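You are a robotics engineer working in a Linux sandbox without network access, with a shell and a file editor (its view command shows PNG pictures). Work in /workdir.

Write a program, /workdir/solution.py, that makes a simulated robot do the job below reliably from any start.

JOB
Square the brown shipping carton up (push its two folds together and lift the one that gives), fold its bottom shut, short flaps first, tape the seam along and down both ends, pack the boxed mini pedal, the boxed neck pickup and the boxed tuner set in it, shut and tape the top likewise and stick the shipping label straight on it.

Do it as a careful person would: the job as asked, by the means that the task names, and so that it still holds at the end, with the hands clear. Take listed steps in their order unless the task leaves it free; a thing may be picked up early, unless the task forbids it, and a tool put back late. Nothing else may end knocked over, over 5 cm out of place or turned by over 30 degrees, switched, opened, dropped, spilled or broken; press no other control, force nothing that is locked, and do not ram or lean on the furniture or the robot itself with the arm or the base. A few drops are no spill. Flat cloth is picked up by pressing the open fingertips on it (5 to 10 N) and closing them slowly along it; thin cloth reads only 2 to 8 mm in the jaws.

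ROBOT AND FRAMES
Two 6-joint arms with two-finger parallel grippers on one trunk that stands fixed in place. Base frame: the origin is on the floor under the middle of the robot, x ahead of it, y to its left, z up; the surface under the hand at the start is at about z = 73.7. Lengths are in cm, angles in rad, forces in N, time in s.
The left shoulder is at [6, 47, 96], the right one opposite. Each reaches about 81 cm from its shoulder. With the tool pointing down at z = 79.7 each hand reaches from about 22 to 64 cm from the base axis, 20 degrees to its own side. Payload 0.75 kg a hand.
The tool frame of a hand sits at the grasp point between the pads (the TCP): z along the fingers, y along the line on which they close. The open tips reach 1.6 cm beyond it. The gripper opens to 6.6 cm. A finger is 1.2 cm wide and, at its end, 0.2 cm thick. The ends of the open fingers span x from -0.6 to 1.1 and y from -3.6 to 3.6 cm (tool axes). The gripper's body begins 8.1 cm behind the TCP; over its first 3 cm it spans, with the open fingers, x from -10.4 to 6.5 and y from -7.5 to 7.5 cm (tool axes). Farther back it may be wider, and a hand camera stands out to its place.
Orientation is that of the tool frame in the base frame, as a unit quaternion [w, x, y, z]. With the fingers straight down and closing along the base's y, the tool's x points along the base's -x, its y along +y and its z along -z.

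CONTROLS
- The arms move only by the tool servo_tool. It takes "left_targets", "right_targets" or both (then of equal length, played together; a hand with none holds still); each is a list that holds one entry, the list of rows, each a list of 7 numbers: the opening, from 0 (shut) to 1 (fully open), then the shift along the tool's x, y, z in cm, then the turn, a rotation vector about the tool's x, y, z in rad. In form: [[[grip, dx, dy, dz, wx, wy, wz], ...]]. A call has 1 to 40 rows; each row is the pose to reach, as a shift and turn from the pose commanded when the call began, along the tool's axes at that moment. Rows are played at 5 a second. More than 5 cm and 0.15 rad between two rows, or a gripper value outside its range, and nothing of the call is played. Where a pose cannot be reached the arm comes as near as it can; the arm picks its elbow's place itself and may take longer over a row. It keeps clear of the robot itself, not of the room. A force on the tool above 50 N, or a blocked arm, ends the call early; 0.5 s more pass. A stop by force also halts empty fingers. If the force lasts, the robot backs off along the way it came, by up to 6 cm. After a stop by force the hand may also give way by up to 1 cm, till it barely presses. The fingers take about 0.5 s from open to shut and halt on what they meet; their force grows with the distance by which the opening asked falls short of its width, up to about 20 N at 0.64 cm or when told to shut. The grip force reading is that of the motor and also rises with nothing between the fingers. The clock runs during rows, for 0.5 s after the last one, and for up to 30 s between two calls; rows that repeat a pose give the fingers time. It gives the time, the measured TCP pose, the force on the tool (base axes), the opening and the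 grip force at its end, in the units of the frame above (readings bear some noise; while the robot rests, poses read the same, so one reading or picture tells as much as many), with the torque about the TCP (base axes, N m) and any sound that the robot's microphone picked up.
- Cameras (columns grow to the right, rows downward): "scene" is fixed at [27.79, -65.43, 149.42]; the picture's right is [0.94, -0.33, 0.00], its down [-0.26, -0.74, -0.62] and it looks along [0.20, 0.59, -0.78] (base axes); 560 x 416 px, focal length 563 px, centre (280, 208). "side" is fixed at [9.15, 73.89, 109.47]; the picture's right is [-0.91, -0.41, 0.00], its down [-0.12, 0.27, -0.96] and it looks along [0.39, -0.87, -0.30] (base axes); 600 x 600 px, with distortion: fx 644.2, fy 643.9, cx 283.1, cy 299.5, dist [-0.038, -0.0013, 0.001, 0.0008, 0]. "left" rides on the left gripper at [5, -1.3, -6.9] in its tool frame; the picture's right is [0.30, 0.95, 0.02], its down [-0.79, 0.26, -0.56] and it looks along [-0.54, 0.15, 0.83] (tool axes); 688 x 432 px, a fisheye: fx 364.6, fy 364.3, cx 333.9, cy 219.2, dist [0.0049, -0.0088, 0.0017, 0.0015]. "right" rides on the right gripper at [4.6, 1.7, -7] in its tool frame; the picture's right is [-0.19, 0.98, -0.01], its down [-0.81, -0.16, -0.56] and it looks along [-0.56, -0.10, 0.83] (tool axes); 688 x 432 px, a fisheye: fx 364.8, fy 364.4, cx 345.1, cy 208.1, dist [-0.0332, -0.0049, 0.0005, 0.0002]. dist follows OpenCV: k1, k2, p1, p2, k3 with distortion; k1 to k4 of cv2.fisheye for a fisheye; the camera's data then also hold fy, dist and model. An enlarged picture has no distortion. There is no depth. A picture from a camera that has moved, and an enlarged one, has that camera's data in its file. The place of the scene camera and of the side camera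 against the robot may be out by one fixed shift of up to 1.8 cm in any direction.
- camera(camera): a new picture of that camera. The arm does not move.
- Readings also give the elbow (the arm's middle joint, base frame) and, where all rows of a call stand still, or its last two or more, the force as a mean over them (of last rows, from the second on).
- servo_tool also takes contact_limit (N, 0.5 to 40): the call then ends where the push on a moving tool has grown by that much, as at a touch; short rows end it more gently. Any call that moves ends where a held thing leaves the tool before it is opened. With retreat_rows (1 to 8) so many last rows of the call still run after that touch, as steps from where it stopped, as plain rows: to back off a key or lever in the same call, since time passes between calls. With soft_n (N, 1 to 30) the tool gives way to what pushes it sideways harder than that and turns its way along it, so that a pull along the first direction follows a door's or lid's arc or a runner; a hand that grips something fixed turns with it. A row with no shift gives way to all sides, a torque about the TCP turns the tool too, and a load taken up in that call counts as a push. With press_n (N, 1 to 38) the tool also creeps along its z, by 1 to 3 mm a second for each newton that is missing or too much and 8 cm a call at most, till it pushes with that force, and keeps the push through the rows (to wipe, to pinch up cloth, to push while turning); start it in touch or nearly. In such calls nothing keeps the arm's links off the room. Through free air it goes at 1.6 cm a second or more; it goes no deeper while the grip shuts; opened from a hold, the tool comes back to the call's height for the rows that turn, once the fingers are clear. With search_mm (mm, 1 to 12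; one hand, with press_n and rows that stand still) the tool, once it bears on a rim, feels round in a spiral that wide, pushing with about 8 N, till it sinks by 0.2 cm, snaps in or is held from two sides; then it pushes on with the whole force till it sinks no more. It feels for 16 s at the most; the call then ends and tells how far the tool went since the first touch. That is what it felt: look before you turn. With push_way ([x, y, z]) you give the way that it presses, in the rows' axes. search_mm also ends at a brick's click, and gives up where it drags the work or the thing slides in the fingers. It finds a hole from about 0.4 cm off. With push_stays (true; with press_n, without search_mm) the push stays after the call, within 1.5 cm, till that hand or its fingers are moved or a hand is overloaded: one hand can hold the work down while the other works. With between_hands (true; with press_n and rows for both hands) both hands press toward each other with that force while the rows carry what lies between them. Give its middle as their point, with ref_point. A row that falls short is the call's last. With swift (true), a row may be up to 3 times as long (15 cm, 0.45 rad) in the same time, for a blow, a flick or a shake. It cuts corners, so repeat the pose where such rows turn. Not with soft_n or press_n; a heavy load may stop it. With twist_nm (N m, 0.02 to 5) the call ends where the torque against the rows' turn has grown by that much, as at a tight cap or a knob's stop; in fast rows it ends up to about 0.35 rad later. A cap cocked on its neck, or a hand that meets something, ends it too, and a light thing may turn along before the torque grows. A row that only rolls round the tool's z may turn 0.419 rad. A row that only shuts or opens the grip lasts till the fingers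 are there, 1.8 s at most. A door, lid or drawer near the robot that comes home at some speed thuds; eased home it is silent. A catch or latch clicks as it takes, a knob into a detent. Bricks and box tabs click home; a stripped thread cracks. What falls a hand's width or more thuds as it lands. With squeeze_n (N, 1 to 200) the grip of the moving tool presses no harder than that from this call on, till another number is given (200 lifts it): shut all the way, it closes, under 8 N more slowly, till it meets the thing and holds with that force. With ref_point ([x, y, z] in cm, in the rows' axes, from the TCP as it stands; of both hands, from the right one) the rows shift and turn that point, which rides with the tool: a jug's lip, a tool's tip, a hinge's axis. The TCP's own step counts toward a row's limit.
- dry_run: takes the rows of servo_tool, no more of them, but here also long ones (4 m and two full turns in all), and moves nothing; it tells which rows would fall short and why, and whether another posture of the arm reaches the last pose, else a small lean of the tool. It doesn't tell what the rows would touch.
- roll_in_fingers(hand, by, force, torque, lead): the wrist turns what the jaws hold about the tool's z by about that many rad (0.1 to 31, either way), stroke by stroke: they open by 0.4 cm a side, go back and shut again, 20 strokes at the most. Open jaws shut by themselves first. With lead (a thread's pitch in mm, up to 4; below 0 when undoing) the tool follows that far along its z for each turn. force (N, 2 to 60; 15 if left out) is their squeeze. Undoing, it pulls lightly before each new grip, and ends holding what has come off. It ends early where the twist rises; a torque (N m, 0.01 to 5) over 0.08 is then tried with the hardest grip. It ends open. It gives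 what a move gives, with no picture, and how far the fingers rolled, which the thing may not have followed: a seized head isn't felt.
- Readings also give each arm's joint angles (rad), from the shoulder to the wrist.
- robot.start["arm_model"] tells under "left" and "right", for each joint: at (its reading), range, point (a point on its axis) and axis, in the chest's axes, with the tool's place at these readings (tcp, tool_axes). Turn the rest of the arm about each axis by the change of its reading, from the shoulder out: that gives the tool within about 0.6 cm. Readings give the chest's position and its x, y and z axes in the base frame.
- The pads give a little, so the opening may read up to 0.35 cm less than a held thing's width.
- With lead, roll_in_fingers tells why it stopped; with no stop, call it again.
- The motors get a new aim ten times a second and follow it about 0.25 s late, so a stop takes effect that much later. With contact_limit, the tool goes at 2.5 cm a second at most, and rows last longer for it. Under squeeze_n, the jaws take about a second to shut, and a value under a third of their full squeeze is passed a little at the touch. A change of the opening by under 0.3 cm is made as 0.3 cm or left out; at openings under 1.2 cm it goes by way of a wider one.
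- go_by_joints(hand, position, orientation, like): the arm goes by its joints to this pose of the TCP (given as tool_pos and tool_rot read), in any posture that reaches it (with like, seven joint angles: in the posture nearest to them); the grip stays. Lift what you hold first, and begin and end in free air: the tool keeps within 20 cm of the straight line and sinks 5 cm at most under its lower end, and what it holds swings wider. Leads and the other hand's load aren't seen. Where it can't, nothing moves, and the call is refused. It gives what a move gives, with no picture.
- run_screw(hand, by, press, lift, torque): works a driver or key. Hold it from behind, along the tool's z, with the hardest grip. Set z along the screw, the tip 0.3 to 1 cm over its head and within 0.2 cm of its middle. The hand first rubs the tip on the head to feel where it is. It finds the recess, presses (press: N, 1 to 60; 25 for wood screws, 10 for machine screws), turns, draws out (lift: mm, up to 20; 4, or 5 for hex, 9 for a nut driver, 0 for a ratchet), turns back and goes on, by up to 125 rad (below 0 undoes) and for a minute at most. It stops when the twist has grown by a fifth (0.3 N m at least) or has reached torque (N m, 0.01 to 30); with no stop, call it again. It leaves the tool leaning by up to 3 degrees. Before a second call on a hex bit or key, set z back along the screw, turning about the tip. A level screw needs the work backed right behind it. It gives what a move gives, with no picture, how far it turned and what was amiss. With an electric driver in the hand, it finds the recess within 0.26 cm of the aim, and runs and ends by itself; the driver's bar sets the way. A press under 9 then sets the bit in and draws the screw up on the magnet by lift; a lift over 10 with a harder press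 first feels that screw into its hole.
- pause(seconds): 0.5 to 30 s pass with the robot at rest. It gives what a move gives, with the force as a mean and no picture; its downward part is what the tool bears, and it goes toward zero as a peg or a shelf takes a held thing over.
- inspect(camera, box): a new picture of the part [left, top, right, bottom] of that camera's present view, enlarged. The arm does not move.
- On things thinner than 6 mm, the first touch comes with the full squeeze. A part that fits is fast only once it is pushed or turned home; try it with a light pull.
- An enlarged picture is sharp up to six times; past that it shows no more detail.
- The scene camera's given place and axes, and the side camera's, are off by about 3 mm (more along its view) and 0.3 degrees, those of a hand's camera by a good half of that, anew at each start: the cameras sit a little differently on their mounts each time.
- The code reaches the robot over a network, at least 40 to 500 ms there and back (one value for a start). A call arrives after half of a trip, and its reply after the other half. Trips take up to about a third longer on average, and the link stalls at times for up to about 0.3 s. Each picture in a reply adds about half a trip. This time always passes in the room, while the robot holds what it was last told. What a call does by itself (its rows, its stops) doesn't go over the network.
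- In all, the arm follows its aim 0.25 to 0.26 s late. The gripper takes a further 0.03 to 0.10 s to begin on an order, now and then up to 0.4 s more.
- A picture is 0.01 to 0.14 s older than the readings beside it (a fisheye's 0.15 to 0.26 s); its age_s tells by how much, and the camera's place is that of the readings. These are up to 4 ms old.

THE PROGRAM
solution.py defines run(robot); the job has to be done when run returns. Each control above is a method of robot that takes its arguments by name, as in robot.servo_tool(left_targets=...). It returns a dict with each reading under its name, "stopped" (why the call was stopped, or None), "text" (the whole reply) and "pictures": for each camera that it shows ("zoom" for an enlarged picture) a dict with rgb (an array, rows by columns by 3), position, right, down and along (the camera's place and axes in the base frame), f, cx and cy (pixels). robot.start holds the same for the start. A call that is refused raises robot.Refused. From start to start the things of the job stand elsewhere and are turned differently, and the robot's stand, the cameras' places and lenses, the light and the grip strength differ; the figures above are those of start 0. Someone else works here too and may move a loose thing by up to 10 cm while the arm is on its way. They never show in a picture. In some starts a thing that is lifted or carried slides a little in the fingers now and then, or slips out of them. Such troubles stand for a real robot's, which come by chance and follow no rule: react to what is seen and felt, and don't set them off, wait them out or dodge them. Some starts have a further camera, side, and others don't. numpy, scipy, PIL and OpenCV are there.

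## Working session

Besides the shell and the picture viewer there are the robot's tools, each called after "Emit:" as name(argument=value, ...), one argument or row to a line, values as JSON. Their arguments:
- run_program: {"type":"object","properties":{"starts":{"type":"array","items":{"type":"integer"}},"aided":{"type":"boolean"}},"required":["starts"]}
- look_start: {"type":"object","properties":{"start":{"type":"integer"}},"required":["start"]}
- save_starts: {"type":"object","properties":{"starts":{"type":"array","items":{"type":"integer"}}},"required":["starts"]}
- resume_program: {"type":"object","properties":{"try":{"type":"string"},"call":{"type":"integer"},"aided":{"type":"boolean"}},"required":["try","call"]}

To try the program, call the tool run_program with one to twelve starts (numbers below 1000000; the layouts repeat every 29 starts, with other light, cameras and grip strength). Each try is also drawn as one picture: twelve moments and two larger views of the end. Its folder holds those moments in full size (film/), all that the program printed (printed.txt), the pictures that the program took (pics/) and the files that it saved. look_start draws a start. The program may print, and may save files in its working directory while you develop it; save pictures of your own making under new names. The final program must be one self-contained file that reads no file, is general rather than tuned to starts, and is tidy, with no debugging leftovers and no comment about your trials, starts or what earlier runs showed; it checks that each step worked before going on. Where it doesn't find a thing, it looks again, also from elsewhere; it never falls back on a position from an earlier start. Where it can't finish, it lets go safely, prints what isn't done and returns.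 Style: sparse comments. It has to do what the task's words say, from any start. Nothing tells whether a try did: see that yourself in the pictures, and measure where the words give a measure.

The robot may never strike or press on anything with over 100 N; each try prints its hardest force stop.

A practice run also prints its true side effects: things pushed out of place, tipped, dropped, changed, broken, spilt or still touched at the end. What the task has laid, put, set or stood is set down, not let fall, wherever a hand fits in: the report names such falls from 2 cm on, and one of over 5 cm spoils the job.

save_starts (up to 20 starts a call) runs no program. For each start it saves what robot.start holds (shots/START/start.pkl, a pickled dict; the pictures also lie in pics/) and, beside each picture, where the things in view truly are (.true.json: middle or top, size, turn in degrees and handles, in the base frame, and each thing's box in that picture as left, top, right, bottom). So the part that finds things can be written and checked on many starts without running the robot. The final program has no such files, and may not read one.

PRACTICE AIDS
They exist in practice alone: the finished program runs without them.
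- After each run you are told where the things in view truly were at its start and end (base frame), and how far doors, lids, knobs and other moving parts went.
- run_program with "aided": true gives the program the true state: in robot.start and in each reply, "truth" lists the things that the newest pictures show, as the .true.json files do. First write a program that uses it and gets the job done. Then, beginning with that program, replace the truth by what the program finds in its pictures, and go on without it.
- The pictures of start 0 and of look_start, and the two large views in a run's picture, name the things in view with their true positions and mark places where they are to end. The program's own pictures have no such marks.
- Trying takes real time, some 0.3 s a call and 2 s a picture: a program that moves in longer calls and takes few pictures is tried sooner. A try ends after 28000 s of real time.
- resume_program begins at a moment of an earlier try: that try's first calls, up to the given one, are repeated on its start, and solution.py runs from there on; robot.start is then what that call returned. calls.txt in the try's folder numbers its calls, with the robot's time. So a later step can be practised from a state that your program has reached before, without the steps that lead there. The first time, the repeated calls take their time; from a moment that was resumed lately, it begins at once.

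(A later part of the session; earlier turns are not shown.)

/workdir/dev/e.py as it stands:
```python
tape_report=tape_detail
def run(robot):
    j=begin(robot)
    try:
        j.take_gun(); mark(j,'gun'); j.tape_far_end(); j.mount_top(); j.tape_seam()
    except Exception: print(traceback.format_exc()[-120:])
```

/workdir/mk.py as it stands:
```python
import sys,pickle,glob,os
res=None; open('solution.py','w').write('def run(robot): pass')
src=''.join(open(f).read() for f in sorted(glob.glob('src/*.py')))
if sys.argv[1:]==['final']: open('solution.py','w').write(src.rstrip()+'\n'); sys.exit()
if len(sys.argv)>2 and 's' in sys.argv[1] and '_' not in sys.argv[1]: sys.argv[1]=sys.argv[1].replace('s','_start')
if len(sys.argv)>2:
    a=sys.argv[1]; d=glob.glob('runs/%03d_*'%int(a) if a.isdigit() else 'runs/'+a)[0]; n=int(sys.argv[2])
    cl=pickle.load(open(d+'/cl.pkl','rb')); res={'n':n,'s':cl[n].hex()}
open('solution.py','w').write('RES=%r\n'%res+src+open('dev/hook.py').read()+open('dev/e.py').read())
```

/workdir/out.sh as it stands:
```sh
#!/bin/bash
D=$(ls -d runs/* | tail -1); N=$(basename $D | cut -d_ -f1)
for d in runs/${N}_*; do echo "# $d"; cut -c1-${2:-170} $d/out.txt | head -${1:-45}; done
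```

```bash
cd /workdir && ./out.sh 22 130; python3 mk.py 140s40 172
```

```text
# runs/143_start31
 see gun 162 [0.45, 0.45] [-0.3  0.  -0. ] 0.0
 confirm [0.32] [ 0.1  0.1 -0.1] -1.0
 grip 175 rise -0.57 pad [-5.08 -1.88 -2.7 ] 2.16
 held [0.4] [ 0.3 -0.2  0.5] [ 0.08  0.03 -0.05]
   roller err [-0.31 -0.05  0.19] piv 0.59 pad -2.3
== mark gun 182 t 381.5
 track [0.65] [0.6 0.1]
187 14.6 -5.2 -0.10 | 14.8 0.1 -4.8 | 14.1 0.6 -4.6 lean -0.13 ax 7 10 piv 5 0 -1 c 0.6 0.1 
189 13.3 -5.2 -0.10 | 14.0 -0.2 -5.9 | 13.3 -0.5 -6.0 lean -0.10 ax 0 9 piv -1 0 -1 c 0.6 0.1 
191 11.2 -3.7 -0.10 -4 0 | 10.7 0.2 -4.1 | 13.4 0.1 -5.1 lean 0.06 ax 1 9 piv 0 0 9 c 0.6 0.1 
193 11.2 -3.7 -0.10 -6 0 | 10.0 0.0 -3.9 | 13.2 0.1 -5.1 lean 0.07 ax 2 9 piv 1 0 11 c 0.6 0.1 r
195 11.2 -2.5 -0.10 -7 1 | 9.6 0.3 -2.4 | 13.3 0.3 -3.5 lean 0.08 ax 2 9 piv 2 0 12 c 0.6 0.1 r
197 11.2 -0.8 -0.10 -7 1 | 9.6 0.2 -0.7 | 13.2 -0.4 -2.0 lean 0.09 ax -4 8 piv -4 -1 12 c 0.6 0.1 
199 13.1 -0.8 -0.10 | 12.9 -0.6 -0.3 | 13.4 -0.5 -1.1 lean -0.05 ax 1 10 piv -1 0 3 c 0.6 0.1 r
201 9.6 2.5 -0.10 | 9.6 -0.1 2.2 | 10.1 0.7 1.5 lean -0.07 ax 7 10 piv 6 1 3 c 0.6 0.1 
203 9.6 1.2 -0.10 0 -8 | 9.6 0.4 1.7 | 8.6 1.0 1.4 lean -0.16 ax 11 9 piv 9 0 -1 c 0.6 0.1 r
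205 7.1 1.2 0.00 -1 -8 | 6.9 -0.1 1.7 | 5.6 1.1 1.5 lean -0.09 ax 14 10 piv 14 1 -2 c 0.6 0.2 r
207 3.2 1.2 0.00 -1 -8 | 3.1 0.0 1.6 | 2.0 1.2 1.5 lean -0.09 ax 14 10 piv 14 1 -2 c 0.6 0.2 r
212 -1.0 1.2 0.00 -1 -8 | -1.3 0.0 1.7 | -2.5 0.5 1.3 lean -0.06 ax 8 10 piv 7 0 -2 c 0.6 0.2 r
214 -7.0 1.2 0.00 -1 -8 | -7.5 -0.0 1.7 | -8.5 1.4 1.6 lean -0.10 ax 17 10 piv 16 1 -2 c 0.6 0.2 rr
216 -7.0 1.9 0.07 0 0 | -6.9 -0.1 2.0 | -7.7 1.1 1.7 lean -0.02 ax 14 18 piv 15 0 -1 c 0.6 0.2 
219 -7.0 1.9 0.60 | -7.1 -0.2 2.0 | -7.7 0.7 1.4 lean 0.54 ax 5 15 piv 12 0 -1 c 0.6 0.2 
```

Emit:
resume_program(
  try="140_start40",
  call=172,
  aided=true,
)

```text
start 40: the program ran to its end; ended at 498 s after 69 calls; force stops 0; side effects: ship box back bottom is still touched; ship gun is still touched; picture: runs/144_start40/film.png
truly, at the start (base frame, cm): brown shipping carton middle [41.4, -8.7, 74.6], turned -92.0 degrees; boxed mini pedal middle [30.5, 17.5, 76.5], turned -99.0 degrees; brown shipping carton inside top [36.9, -8.5, 83.2], turned -92.0 degrees; boxed neck pickup middle [47.7, 18.0, 76.2], turned -104.0 degrees; boxed tuner set middle [39.5, 16.5, 76.3], turned -99.0 degrees; shipping label middle [59.2, 15.2, 81.9], turned -92.0 degrees; brown shipping carton front bottom flap middle [32.0, -8.3, 74.6], turned to 0.0 degrees (shut 90.0, open 0.0); brown shipping carton left bottom flap middle [32.5, -4.8, 75.2], turned to 0.0 degrees (shut 90.0, open 0.0); brown shipping carton left wall middle [41.5, -5.1, 75.2], turned to 2.0 degrees (shut 90.0, open 0.0); brown shipping carton back bottom flap middle [31.4, -25.3, 75.5], turned to 0.0 degrees (shut 90.0, open 0.0); brown shipping carton back wall middle [40.8, -25.6, 75.5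], turned to 178.0 degrees (shut 90.0, open 0.0); brown shipping carton right bottom flap middle [31.6, -28.8, 74.9], turned to -0.0 degrees (shut 90.0, open 0.0); brown shipping carton right wall middle [40.6, -29.2, 74.9], turned to 2.0 degrees (shut 90.0, open 0.0); brown shipping carton left top flap middle [50.5, -5.5, 75.2], turned to 0.0 degrees (shut 90.0, open 0.0); brown shipping carton front top flap middle [50.7, -9.0, 74.6], turned to 0.0 degrees (shut 90.0, open 0.0); brown shipping carton back top flap middle [50.1, -26.0, 75.5], turned to 0.0 degrees (shut 90.0, open 0.0)
truly, at the end (base frame, cm): brown shipping carton middle [37.6, -14.2, 88.0], turned -23.0 degrees; boxed mini pedal middle [28.7, 24.4, 76.5], turned 65.0 degrees; brown shipping carton inside top [41.0, -6.2, 92.5], turned -23.0 degrees; boxed neck pickup middle [41.5, 28.1, 76.2], turned 166.0 degrees; boxed tuner set middle [52.8, 30.4, 76.3], turned -102.0 degrees; shipping label middle [59.2, 15.2, 81.9], turned -92.0 degrees; brown shipping carton back bottom flap middle [43.3, -2.5, 93.1], turned to 90.3 degrees (shut 90.0, open 0.0); brown shipping carton back wall middle [45.0, 1.5, 88.0], turned to 92.3 degrees (shut 90.0, open 0.0); brown shipping carton right bottom flap middle [48.6, -9.3, 92.7], turned to 90.0 degrees (shut 90.0, open 0.0); red tape gun middle [26.8, -2.1, 108.9], turned -6.0 degrees; brown shipping carton front bottom flap middle [39.3, -10.2, 93.1], turned to 90.3 degrees (shut 90.0, open 0.0); brown shipping carton left bottom flap middle [34.0, -3.4, 92.7], turned to 90.0 degrees (shut 90.0, open 0.0); brown shipping carton right wall middle [52.5, -11.2, 88.0], turned to 87.7 degrees (shut 90.0, open 0.0); brown shipping carton left wall middle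 [30.1, -1.5, 88.0], turned to 87.7 degrees (shut 90.0, open 0.0); brown shipping carton back top flap middle [45.0, 1.6, 78.6], turned to -0.6 degrees (shut 90.0, open 0.0); brown shipping carton right top flap middle [52.5, -11.2, 79.0], turned to -0.0 degrees (shut 90.0, open 0.0)
truly, parts that move: brown shipping carton front bottom flap turns from 90 (shut) to 0 (open) degrees: 0 at the start, -1.1 to 90.3 on the way, 90.3 at the end; brown shipping carton left bottom flap turns from 90 (shut) to 0 (open) degrees: 0 at the start, 0 to 148.2 on the way, 90 at the end; brown shipping carton left wall turns from 90 (shut) to 0 (open) degrees: 2 at the start, 2 to 135 on the way, 87.7 at the end; brown shipping carton back bottom flap turns from 90 (shut) to 0 (open) degrees: 0 at the start, 0 to 90.3 on the way, 90.3 at the end; brown shipping carton back wall turns from 90 (shut) to 0 (open) degrees: 178 at the start, 45 to 178 on the way, 92.3 at the end; brown shipping carton right bottom flap turns from 90 (shut) to 0 (open) degrees: -0 at the start, -0 to 149.1 on the way, 90 at the end; brown shipping carton right wall turns from 90 (shut) to 0 (open) degrees: 2 at the start, 2 to 135 on the way, 87.7 at the end; brown shipping carton left top flap turns from 90 (shut) to 0 (open) degrees: 0 at the start, 0 to 0 on the way, -0 at the end
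```

```bash
cd /workdir && ./out.sh 22 130; python3 mk.py 140s34 185
```

```text
# runs/144_start40
 see gun 174 [0.39, 0.18] [ 0.  -0.2 -0.2] 0.2
 confirm [0.52] [ 0.   0.1 -0. ] 0.2
 grip 185 rise -0.21 pad [-5.35 -1.75 -2.71] 2.15
 held [0.4] [-0.1 -0.   0.1] [ 0.08  0.04 -0.03]
   roller err [0.07 0.13 0.5 ] piv 0.59 pad -2.9
== mark gun 193 t 421.7
 track [0.67] [-0.4  0.3]
198 14.6 -5.2 -0.10 | 14.6 0.1 -4.9 | 14.3 0.2 -5.0 lean -0.13 ax 4 9 piv 3 -1 -2 c -0.4 0.3 
200 13.3 -5.2 -0.10 | 13.8 -0.1 -5.8 | 13.3 -0.1 -5.8 lean -0.13 ax 3 8 piv 2 -1 -2 c -0.4 0.3 
202 11.2 -3.7 -0.10 -4 0 | 11.9 -0.3 -4.4 | 13.3 -0.9 -4.8 lean -0.01 ax 0 7 piv -1 -2 4 c -0.4 0.3 r
204 11.2 -2.5 -0.10 -5 1 | 11.8 0.0 -2.5 | 13.4 -0.1 -3.0 lean -0.01 ax 3 8 piv 3 -1 4 c -0.4 0.3 r
206 11.2 -0.8 -0.10 -5 1 | 11.8 0.1 -0.8 | 13.4 -0.3 -1.2 lean -0.01 ax 0 8 piv -1 -1 4 c -0.4 0.3 r
208 13.1 -0.8 -0.10 | 13.4 -0.1 0.0 | 14.9 -0.8 -0.5 lean -0.02 ax -1 8 piv -3 -2 4 c -0.4 0.3 
210 9.6 2.5 -0.10 | 9.6 0.2 2.3 | 10.8 0.3 2.0 lean -0.06 ax 6 8 piv 4 -1 3 c -0.4 0.3 
212 9.6 1.2 -0.10 0 -8 | 9.6 0.3 2.0 | 10.8 0.0 1.5 lean -0.06 ax 3 9 piv 1 -1 3 c -0.4 0.3 r
214 7.1 1.2 0.00 -1 -8 | 7.3 -0.0 1.8 | 8.6 -0.5 1.4 lean 0.07 ax -1 9 piv -2 -1 3 c -0.4 0.3 r
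216 3.2 1.2 0.00 -1 -8 | 3.4 0.1 1.8 | 4.5 -0.5 1.4 lean 0.06 ax 0 9 piv -1 -1 3 c -0.4 0.3 r
221 -1.0 1.2 0.00 -1 -8 | -0.9 0.0 1.7 | 0.5 -0.0 1.4 lean 0.06 ax 3 10 piv 2 -1 3 c -0.4 0.4 r
223 -7.0 1.2 0.00 -1 -8 | -7.1 -0.1 1.7 | -5.8 -0.5 1.4 lean 0.06 ax 0 9 piv 0 -1 3 c -0.4 0.4 rr
225 -7.0 1.9 0.09 0 0 | -7.0 -0.0 1.9 | -5.4 -0.4 1.6 lean 0.15 ax 1 17 piv 1 -1 4 c -0.4 0.4 
228 -7.0 1.9 0.60 | -7.3 0.0 2.0 | -6.0 -0.3 2.4 lean 0.64 ax -4 8 piv 1 -1 3 c -0.4 0.4 
 held [0.4] [-0.1  0.5 -0.2] [-0.06 -0.01 -0.04]
```

Emit:
resume_program(
  try="140_start34",
  call=185,
  aided=true,
)

```text
start 34: the program ran to its end; ended at 480 s after 51 calls; force stops 0; side effects: ship box back bottom is still touched; ship gun is still touched; picture: runs/145_start34/film.png
truly, at the start (base frame, cm): brown shipping carton middle [44.2, -4.5, 73.7], turned -84.0 degrees; boxed mini pedal middle [27.8, 12.7, 75.6], turned 100.0 degrees; brown shipping carton inside top [39.8, -5.0, 82.3], turned -84.0 degrees; boxed neck pickup middle [36.8, 19.0, 75.3], turned -87.0 degrees; boxed tuner set middle [44.1, 14.5, 75.4], turned -96.0 degrees; shipping label middle [58.5, 21.7, 81.0], turned -84.0 degrees; brown shipping carton front bottom flap middle [34.9, -5.5, 73.7], turned to 0.0 degrees (shut 90.0, open 0.0); brown shipping carton left bottom flap middle [34.9, -2.0, 74.3], turned to 0.0 degrees (shut 90.0, open 0.0); power lead middle [34.3, 37.4, 74.1]; brown shipping carton back bottom flap middle [36.7, -22.4, 74.6], turned to 0.0 degrees (shut 90.0, open 0.0); brown shipping carton left wall middle [43.8, -1.0, 74.3], turned to 2.0 degrees (shut 90.0, open 0.0); power plug middle [39.0, 40.0, 74.0], turned -103.0 degrees; label feeder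 middle [61.1, 22.0, 77.2], turned -84.0 degrees; brown shipping carton back wall middle [46.1, -21.4, 74.6], turned to 178.0 degrees (shut 90.0, open 0.0); brown shipping carton right bottom flap middle [37.5, -25.9, 74.0], turned to -0.0 degrees (shut 90.0, open 0.0); power plug middle [45.7, 42.2, 74.1], turned -82.0 degrees
truly, at the end (base frame, cm): brown shipping carton middle [37.5, -14.0, 87.1], turned -23.0 degrees; boxed mini pedal middle [27.9, 24.1, 75.6], turned -115.0 degrees; brown shipping carton inside top [40.9, -6.0, 91.6], turned -23.0 degrees; boxed neck pickup middle [36.8, 19.0, 75.3], turned -87.0 degrees; boxed tuner set middle [44.0, 26.1, 75.4], turned -77.0 degrees; shipping label middle [58.5, 21.7, 81.0], turned -84.0 degrees; brown shipping carton back bottom flap middle [43.2, -2.2, 92.2], turned to 90.2 degrees (shut 90.0, open 0.0); brown shipping carton right bottom flap middle [48.5, -9.1, 91.8], turned to 90.1 degrees (shut 90.0, open 0.0); brown shipping carton back wall middle [44.9, 1.7, 87.1], turned to 92.2 degrees (shut 90.0, open 0.0); red tape gun middle [41.4, -9.8, 108.1], turned 31.0 degrees; brown shipping carton right wall middle [52.4, -10.9, 87.1], turned to 87.8 degrees (shut 90.0, open 0.0); brown shipping carton front bottom flap middle [39.2, -10.0, 92.2], turned to 90.3 degrees (shut 90.0, open 0.0); brown shipping carton left bottom flap middle [33.9, -3.1, 91.8], turned to 90.0 degrees (shut 90.0, open 0.0); brown shipping carton back top flap middle [44.8, 1.5, 77.7], turned to 2.6 degrees (shut 90.0, open 0.0); brown shipping carton right top flap middle [52.4, -11.0, 78.1], turned to -0.0 degrees (shut 90.0, open 0.0); brown shipping carton left wall middle [30.0, -1.3, 87.1], turned to 87.8 degrees (shut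 90.0, open 0.0)
truly, parts that move: brown shipping carton front bottom flap turns from 90 (shut) to 0 (open) degrees: 0 at the start, -1.2 to 90.3 on the way, 90.3 at the end; brown shipping carton left bottom flap turns from 90 (shut) to 0 (open) degrees: 0 at the start, 0 to 149.9 on the way, 90 at the end; brown shipping carton back bottom flap turns from 90 (shut) to 0 (open) degrees: 0 at the start, 0 to 90.3 on the way, 90.2 at the end; brown shipping carton left wall turns from 90 (shut) to 0 (open) degrees: 2 at the start, 2 to 135 on the way, 87.8 at the end; brown shipping carton back wall turns from 90 (shut) to 0 (open) degrees: 178 at the start, 45 to 178 on the way, 92.2 at the end; brown shipping carton right bottom flap turns from 90 (shut) to 0 (open) degrees: -0 at the start, -0 to 148.9 on the way, 90.1 at the end; brown shipping carton right wall turns from 90 (shut) to 0 (open) degrees: 2 at the start, 2 to 135 on the way, 87.8 at the end; brown shipping carton back top flap turns from 90 (shut) to 0 (open) degrees: 0 at the start, -0.1 to 4.6 on the way, 2.6 at the end
```

```bash
cd /workdir && ./out.sh 24 130
```

```text
# runs/145_start34
 see gun 187 [0.33, 0.21] [ 0.1  0.1 -0. ] 0.5
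 confirm [0.52] [0.  0.1 0. ] -1.1
 grip 197 rise 0.07 pad [-5.17 -1.71 -2.85] 2.09
 held [0.44] [-0.2  0.2  1.3] [ 0.27  0.06 -0.12]
   roller err [ 0.13  0.2  -0.09] piv 0.63 pad -2.6
== mark gun 204 t 427.1
 track [0.7] [0.4 0. ]
209 14.6 -5.2 -0.10 | 14.7 -0.1 -4.9 | 13.8 -0.4 -5.0 lean -0.09 ax -2 9 piv -3 -1 0 c 0.5 -0.0 
211 13.3 -5.2 -0.10 | 14.1 -0.4 -6.0 | 13.5 -0.2 -6.0 lean -0.09 ax 4 9 piv 2 0 0 c 0.5 -0.0 
213 11.2 -3.7 -0.10 -4 0 | 12.6 -0.4 -4.2 | 13.3 -0.1 -4.4 lean 0.02 ax 1 9 piv 1 0 5 c 0.5 -0.0 r
215 11.2 -2.5 -0.10 -5 1 | 12.0 0.2 -2.5 | 13.3 0.8 -2.7 lean 0.02 ax 5 10 piv 4 1 6 c 0.5 -0.0 r
217 11.2 -0.8 -0.10 -5 1 | 11.9 0.2 -0.7 | 13.3 0.5 -1.0 lean 0.03 ax 1 10 piv 1 1 6 c 0.5 -0.0 r
219 13.1 -0.8 -0.10 | 13.2 0.4 0.2 | 13.9 -0.2 -0.0 lean -0.06 ax 14 6 piv 13 -3 4 c 0.5 -0.0 
221 9.6 2.5 -0.10 | 9.5 0.2 2.1 | 10.2 -0.9 1.8 lean -0.05 ax 11 5 piv 9 -4 5 c 0.5 -0.0 
223 9.6 1.2 -0.10 0 -8 | 9.5 0.4 1.7 | 10.1 -0.7 1.3 lean -0.06 ax 11 6 piv 9 -4 5 c 0.5 -0.0 r
225 7.1 1.2 0.00 -1 -8 | 7.2 -0.2 1.5 | 7.6 -1.1 1.3 lean 0.05 ax 9 7 piv 9 -3 4 c 0.5 -0.0 r
227 3.2 1.2 0.00 -1 -8 | 3.4 -0.0 1.5 | 3.9 -0.8 1.3 lean 0.05 ax 12 7 piv 11 -4 4 c 0.5 -0.0 r
232 -1.0 1.2 0.00 -1 -8 | -1.0 0.0 1.6 | -0.5 -1.0 1.4 lean 0.05 ax 9 7 piv 9 -4 4 c 0.4 0.2 r
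  ! 233 ['right hand out of reach, approached as far as the arm can: row 30 (row 30: joint 6 at its end (1 is at the shoulder); sh
lution.py", line 1721, in roll
    raise Failed("the tape gun was held up")
<run_path>.Failed: the tape gun was held up
```

```bash
cd /workdir && ls && wc -l src/*.py dev/hook.py dev/e.py && sed -n 560,900p src/f_job.py
```

```text
brief.sh
dev
last.sh
m.png
m1.png
mk.py
old
out.sh
out.txt
pics
runs
shots
show.py
solution.py
src
start0
tail.sh
    90 src/a_math.py
   272 src/b_robot.py
   198 src/c_view.py
   292 src/d_see.py
   209 src/e_bench.py
   870 src/f_job.py
   204 dev/hook.py
     6 dev/e.py
  2141 total
        def long_flaps_down():
            self.see_carton((self.posture, FOLDED, self.carton.yaw))
            return min(self.flaps[1::2]) > enough.pop()

        def fold():
            if max(self.flaps[1::2]) < 20:
                self.position(self.HOME, -PI / 2, 6)
                self.achieve(self.fold_short_flaps, short_flaps_down)
            self.position(self.HOME, self.TAPING_YAW)
            self.fold_long_flaps()

        enough = [33, 39, 42]
        self.achieve(fold, long_flaps_down, len(enough))

    # ------------------------------------------------------------ tape

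    def gun_goal(self, attitude):
        """The goal for an attitude of the gun: its handle's place, its heading and its dip."""
        x, y, z, heading, dip = attitude
        R = Rz(heading) @ Ry(dip)
        return self.holding(Frame(vec(x, y, self.table + z) - R @ HANDLE, R), self.held_gun)

    def gun_route(self):
        """From where the gun lies to where it hangs; it is nose-heavy, so its nose stays low till it is steep."""
        def eased(attitude):
            goals = [self.gun_goal(attitude - vec(0, 0, 0, 0, less)) for less in np.arange(0, 0.8, 0.05)]
            return max(goals, key=lambda goal: min(0.15, self.right.ease(goal, 3)))

        x, y, _ = self.gun.world(HANDLE)
        rising = [(x, y, z, self.gun.yaw, dip) for z, dip in ((7, 0.33), (11, 0.55), (14.6, 0.8), (17.2, 1.05))]
        swinging = np.linspace((x, y, 23, self.gun.yaw, 1.05), CARRIED, 7)
        return [eased(attitude) for attitude in (*rising, *swinging)]

    def grip_gun(self):
        """Takes the handle as deep as the bench lets the fingers go, so that the gun twists little between them."""
        def grasp(height):
            return tip_at(self.gun.world(HANDLE + (0.45, 0, height - 1.8)), self.gun.R @ pointing(0, 0.22), 0.7)

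        arm = self.right
        self.see_gun()
        gun = self.confirm("tape gun", arm, grasp(7), GUN_SHAPE, self.gun)
        self.gun, trim = self.spot(gun.p, gun.yaw, 3.05), arm.lag * (1, 1, 0)
        self.move({arm: grasp(1.3).shifted(trim)}, 6.0)
        rise = self.feel({arm: grasp(0.7).shifted(trim)}, 2.8)[arm] - self.table - 0.25
        if rise > 1.3:
            raise Failed("a finger landed on the tape gun")
        self.gun = self.spot(gun.p, gun.yaw, 3.05 + rise)
        self.move({arm: [grasp(0.15).shifted(trim), Goal(grip=0.0)]}, 2.0, hold=4, squeeze_n=200)
        if abs(arm.gap - 1.8) > 0.7:
            self.let_go(arm, 8)
            raise Failed("the fingers missed the tape gun's handle")
        self.held_gun = Frame(np.zeros(3), Ry(0.33)).then(arm.now.frame.relative(self.gun))
        arm.weight, arm.balance, arm.origin = 4.0, vec(-8, 0, 1), grasp(0.2)
        arm.load = self.held_gun.world(GUN_SHAPE.lines[:, 0])

    def take_gun(self):
        """Lifts the gun by its handle, about which it may swing down a little."""
        arm, self.trim = self.right, np.zeros(3)
        self.grip_gun()
        self.move({arm: self.gun_route()}, 10.0)
        if arm.gap < 1:
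            raise Failed("the tape gun slipped out of the fingers")
        self.travel({arm: self.rolling(6, 9, 0)})
        self.see_held_gun(self.gun_views())
        if self.held_gun.local(PAD)[2] > -1.3 or arm.ease(self.rolling(END + 2, 1.5, 0)) < -0.1:
            raise Failed("the tape gun has slid in the fingers")

    def put_gun_back(self):
        arm = self.right
        self.unflip(arm, self.gun_goal(CARRIED + (0, 0, self.rim - 7, 0, 0)))
        self.move({arm: [goal.shifted(2.7 * UP) for goal in self.gun_route()[::-1]]}, 10.0)
        self.move({arm: Goal(*arm.origin.frame)}, 6.0)
        self.let_go(arm, 10, 0.8)

    def gun_views(self, from_above=False):
        target = self.right.now.frame.then(self.held_gun).at(9, -3, 0)
        return [self.glance({self.left: gaze(target, self.left.bearing(target) + turn, tilt, 33)})[0]
                for turn, tilt in [(-0.65, 1.2), (0.1, 0.9)] + from_above * [(-0.65, 0.55)]]

    def see_held_gun(self, views):
        arm = self.right
        self.held_gun = self.see_held("tape gun", arm, views, GUN_SHAPE, self.held_gun, 0.08)
        arm.contact, arm.balance = self.held_gun.world(ROLLER), self.held_gun.at(2, 0, 0)

    @property
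    def top(self):
        return self.spot(self.carton.p, self.carton.yaw, self.rim + BOARD)

    def rolling(self, x, z, lean, force=(0, 0), sway=0.0):
        """The goal that has the gun's roller at x and z in the plane of the seam."""
        top = self.top
        R = top.R @ Rx(-sway) @ Ry(-lean) @ HANGING
        return self.holding(Frame(top.world(self.trim + (x, 0, z)) - R @ ROLLER, R), self.held_gun,
                            top.R @ vec(force[0], 0, force[1]))

    def roll(self, *steps, speed=4.0):
        """Leads the roller through the steps and trims away what the arm gives; tells where the roller seems to be."""
        arm, (x, z, *_), self.body.heard = self.right, steps[-1], ""
        if not self.move({arm: [self.rolling(*step) for step in steps]}, speed):
            raise Failed("the tape gun was held up")
        place = self.top.local(arm.now.frame.world(arm.contact))
        self.trim = np.clip(self.trim + 0.6 * ((x, 0, z) - place), -1.5, 1.5) * (0, 1, z < 0)
        return place

    def land(self, x, z, lean, force):
        self.trim = np.zeros(3)
        return self.roll((x, z, lean), (x, z, lean, force))

    def hold_carton(self, x, y, azimuth, tilt, grip):
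        R = self.top.R @ pointing(azimuth, tilt)
        self.travel({self.left: tip_at(self.top.at(x, y, 7), R, grip)})
        self.move({self.left: [tip_at(self.top.at(x, y, z), R, grip, -force * UP)
                               for z, force in ((1.0, 4), (0.8 * np.sin(tilt), 12))]}, 5.0)

    def release_carton(self):
        self.move({self.left: [Goal(self.left.aim.p + self.top.R @ way, push=NO_PUSH) for way in ((0, 0, 3), (0, 8, 7))]}, 10.0)

    def take_bearings(self, past_end):
        """The gun has play between the fingers; the left hand looks where it now is, and takes hold again."""
        self.release_carton()
        views = self.gun_views(from_above=past_end)
        self.see_held_gun(views)
        self.track_shut_carton(views)
        self.hold_carton(2, 0 if past_end else 4.5, -1.0, 0.55, 0.6)

    def flip_wrist(self, x):
        """Leans the gun on through the pose in which the wrist is straight, with the roller just above the seam."""
        def crook(angles):
            q = arm.solve(*self.rolling(x, z, angles[0], sway=angles[1]).frame)
            return q[4] * vec(np.cos(q[3]), np.sin(q[3]))

        arm, z = self.right, ROLLER_RADIUS + 0.7
        lean, sway = least_squares(crook, [0.25, 0.0]).x
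        self.roll((x, z, lean - 0.3), (x, z, lean - 0.25, (0, 0), sway), (x, z, lean - 0.15, (0, 0), sway))
        self.body.sweep(arm, arm.solve(*self.rolling(x, z, lean + 0.15, sway=sway).frame, bend=-1))
        self.roll((x, z, lean + 0.25, (0, 0), sway), (x, z, 0.6))

    def tape_far_end(self):
        """Presses the roller low on the far wall till tape is heard to leave the roll, and takes it up to the edge."""
        wall = END + ROLLER_RADIUS
        self.hold_carton(-3, 0, -0.3, 0.6, 1.0)
        self.track_shut_carton([self.look(self.left)])
        self.roll((END, 3.5, 0), (wall + 1.5, 1.5, 0), (wall + 1, -5.2, -0.1), speed=8.0)
        self.roll((wall - 0.3, -5.2, -0.1))
        for force in (4.5, 6, 7.5):
            self.roll((wall - 2.4, -3.7, -0.1, (-force, 0)))
            if "rip" in self.body.heard:
                break
        for z in (-2.5, -0.8):
            self.roll((wall - 2.4, z, -0.1, (-force - 0.7, 1)))
        self.roll((wall - 0.5, -0.8, -0.1))

    def mount_top(self):
        """Draws the strip over the far edge; if the gun has twisted, its roller sinks past the edge or catches on it."""
        r = ROLLER_RADIUS
        for x in END - vec(2.8, 4.2):
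            self.roll((END + 0.8, r + 1.3, -0.1), (x, r + 1.3, -0.1))
            if self.land(x, r, -0.1, (0, -8))[2] > r - 0.8 and self.roll((x - 2.5, r, 0, (-1, -8)))[0] < x - 1:
                return
            self.roll((x + 2, r + 0.7, -0.1))
        raise Failed("the tape gun's roller did not get onto the top")

    def tape_seam(self):
        """Rolls along the seam; where no tape is heard to leave the roll, the gun has swung aside."""
        r = ROLLER_RADIUS
        self.roll((3.2, r, 0, (-1, -8)))
        self.hold_carton(6, 5, -1.3, 1.1, 0.4)
        for x in (-1, -7):
            self.roll((x, r, 0, (-1, -8)))
        self.flip_wrist(-7)
        for force in (6, 5, 8):
            self.take_bearings(past_end=False)
            self.roll((-6, r + 0.7, 0.6))
            self.land(-6, r, 0.6, (0, -force))
            self.roll((0.9 - END, r, 0.6, (-0.5, -force)))
            if "rip" in self.body.heard:
                return
            self.roll((0.9 - END, r + 1.5, 0.6), (-7, r + 1, 0.6))

    def tape_near_end(self):
        """Takes the strip over the edge and down the near wall; a first touch takes up the gun's play."""
        r, wall = ROLLER_RADIUS, END + ROLLER_RADIUS
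        self.roll((0.9 - END, r + 1, 0.6), (-END, r + 1, 1.1), (-wall - 0.7, r, 1.1), (-wall - 0.7, -0.6, 1.1))
        self.roll((1.5 - wall, -0.6, 1.1, (3.5, 0)))
        for force in (4.5, 5.5, 6.5):
            self.roll((0.5 - wall, -0.6, 1.1))
            self.take_bearings(past_end=True)
            self.roll((-wall - 0.5, -0.5, 1.1))
            self.land(1 - wall, -0.5, 1.1, (force, 0))
            for z in (-2.2, -4.3):
                self.roll((1 - wall, z, 1.1, (force, -1)))
            if "rip" in self.body.heard:
                return

    def cut_tape(self):
        """Tilts the gun till its blade snaps the strip."""
        wall = END + ROLLER_RADIUS
        for lean in (0.9, 0.8, 0.7, 0.6):
            self.roll((0.5 - wall, -4.2, lean, (6, 0)))
            if "snap" in self.body.heard and "rip" not in self.body.heard:
                break
        self.roll((-wall - 1, -3.5, 0.8), (-wall - 2, 4, 0.8))
        self.release_carton()
        self.move({self.left: Goal(self.left.aim.p + vec(0, 10, 4)), self.right: self.rolling(-12, 8, 0.7)})

    def taped(self):
        """Whether tape runs along the seam and down both ends."""
        views = self.see_carton((self.posture, SHUT, self.TAPING_YAW))
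        self.flaps = FOLDED
        if find(views, TAPE_SHAPE, self.top, 1.6, 0.1).support < 0.15:
            return False
        far, near = (Frame(self.carton.at(x, 0, self.rim), self.carton.R) for x in (END, -END))
        legs = np.zeros(2)
        for turn, tilt in ((-0.1, 0), (0.05, -0.15), (0, 0.2)):
            if legs.min() < 3.3:
                views = self.glance({self.right: gaze(far.p - 4 * UP, 1.95 + turn, 0.9 + tilt, 26),
                                     self.left: gaze(near.p - 4 * UP, -0.9 - turn, 0.6 + tilt, 26)})
                legs = np.maximum(legs, [*map(tape_leg, views, (far, near))])
        return legs.min() >= 3.3

    def seal(self):
        def run_strip():
            self.position(self.HOME, self.TAPING_YAW)
            self.achieve(self.take_gun, tries=4)
            if not self.carton_unmoved(self.left):
                raise Failed("the carton has moved")
            self.tape_far_end()
            self.mount_top()
            self.tape_seam()
            self.tape_near_end()
            self.cut_tape()
            self.put_gun_back()

        self.achieve(run_strip, self.taped)

    # ------------------------------------------------------------ label

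    def nip(self, label, x, z, grip=0.0, pitch=0.3):
        """The goal for the left fingertips, one above the other, on the label's near end and aimed at its middle."""
        R, y = label.R @ pointing(self.nip_angle, PI / 2 - pitch, -PI / 2), min(-4.2 * np.tan(self.nip_angle), 2)
        return tip_at(label.at(-4.2, y, z) + x * unit(R[:, 2] * (1, 1, 0)), R, grip, tip=PAD)

    def take_label(self):
        """Draws the label off the feeder by the end that stands out."""
        def comfort(angle):
            self.nip_angle = angle
            goals = self.nip(self.label, 0, 0), self.nip(self.label, -4, 1)
            room = min(hand_room(goal, [(self.carton, vec(2 * END, 2 * SIDE, WALL + 1))]) for goal in goals)
            return min(0.15, 0.05 * room, *(arm.ease(goal, 8) for goal in goals)) - 0.05 * abs(angle)

        arm = self.left
        self.see_label()
        self.nip_angle = max(np.arange(-0.8, 0.3, 0.1), key=comfort)
        self.confirm("label", arm, self.nip(self.label, -4, 4, 0.5), FEEDER_SHAPE, self.label)
        self.move({arm: [self.nip(self.label, x, z, 0.5) for x, z in ((-4, 1), (0, -0.2))]}, 5.0)
        self.move({arm: Goal(grip=0.0)}, hold=4, squeeze_n=200)
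        self.move({arm: [self.nip(self.label, x, z) for x, z in ((-0.5, 2), (-1.8, 5), (-6, 13))]}, 6.0)

    def label_place(self):
        return self.spot(self.carton.at(0, 4.1, 0), self.carton.yaw, self.rim + BOARD / 2)

    def aim_label(self):
        """Holds the label over the carton; gives its place, corrected for any slip between the fingers."""
        if not self.carton_unmoved(self.right):
            self.see_carton((UPRIGHT, SHUT, self.TAPING_YAW), arms=[self.right])
        self.travel({self.left: self.nip(self.label_place(), 1.2, 9)})
        views = [self.glance({self.right: gaze(self.label_place().at(0, 0, 4), azimuth, 0.8, 36)})[0] for azimuth in (1.6, 1.0)]
        held = self.nip(level(np.zeros(4)), 0, 0, pitch=0).frame.relative(level(np.zeros(4)))
        slip = self.see_held("label", self.left, views, drooping_label(), held, 0.05).relative(held)
        return self.label_place().then(level(vec(*slip.p[:2], 0, slip.yaw)))

    def lay_label(self):
        """The left hand lays the label along the left top flap, and the right hand presses it on."""
        def dab(x):
            R = place.R @ pointing(PI / 2, 0.45)
            return [tip_at(place.at(x, 0, z), R, 0.55, -force * UP) for z, force in ((2.5, 0), (0.5, 0), (0.4, 6), (2.5, 0))]

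        left, right = self.arms
        self.take_label()
        aim, place = self.aim_label(), self.label_place()
        self.move({left: [self.nip(aim, x, z, 0.0, pitch)
                          for x, z, pitch in ((1.2, 9, 0.3), (1.2, 4.5, 0.3), (0.5, 3, 0.35), (0.1, 1.2, 0.45))]}, 4.0)
        self.travel({right: dab(2.5)[0]})
        self.move({right: dab(2.5)[:3]}, 4.0)
        self.move({left: self.nip(aim, 0.1, 1.8, 0.2, 0.45)}, 4.0, hold=2)
        self.move({left: [self.nip(aim, x, z, 0.2, 0.45) for x, z in ((-4, 2), (-10, 8))]}, 5.0)
        self.move({right: dab(2.5)[3:] + [goal for x in (-3.8, 0, 4.2) for goal in dab(x)]}, 6.0)
        self.let_go(right, 8)

    def stick_label(self):
        def labelled():
            views = self.see_carton((UPRIGHT, SHUT, self.TAPING_YAW))
            return find(views, LABEL_SHAPE, self.label_place(), 6, 0.1).support > 0.25

        self.achieve(self.lay_label, labelled)


def run(robot):
    job = Job(robot)
    steps = job.steps()
    try:
        while steps:
            steps[0][1]()
            steps.pop(0)
    except (Failed, robot.Refused) as trouble:
        print(f"Gave up, because {trouble}. Not done:", ", ".join(name for name, _ in steps))
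    for wind_up in [job.withdraw] * bool(steps) + [job.rest]:
        try:
            wind_up()
        except (Failed, robot.Refused) as trouble:
            print("The hands may not be clear:", trouble)
```

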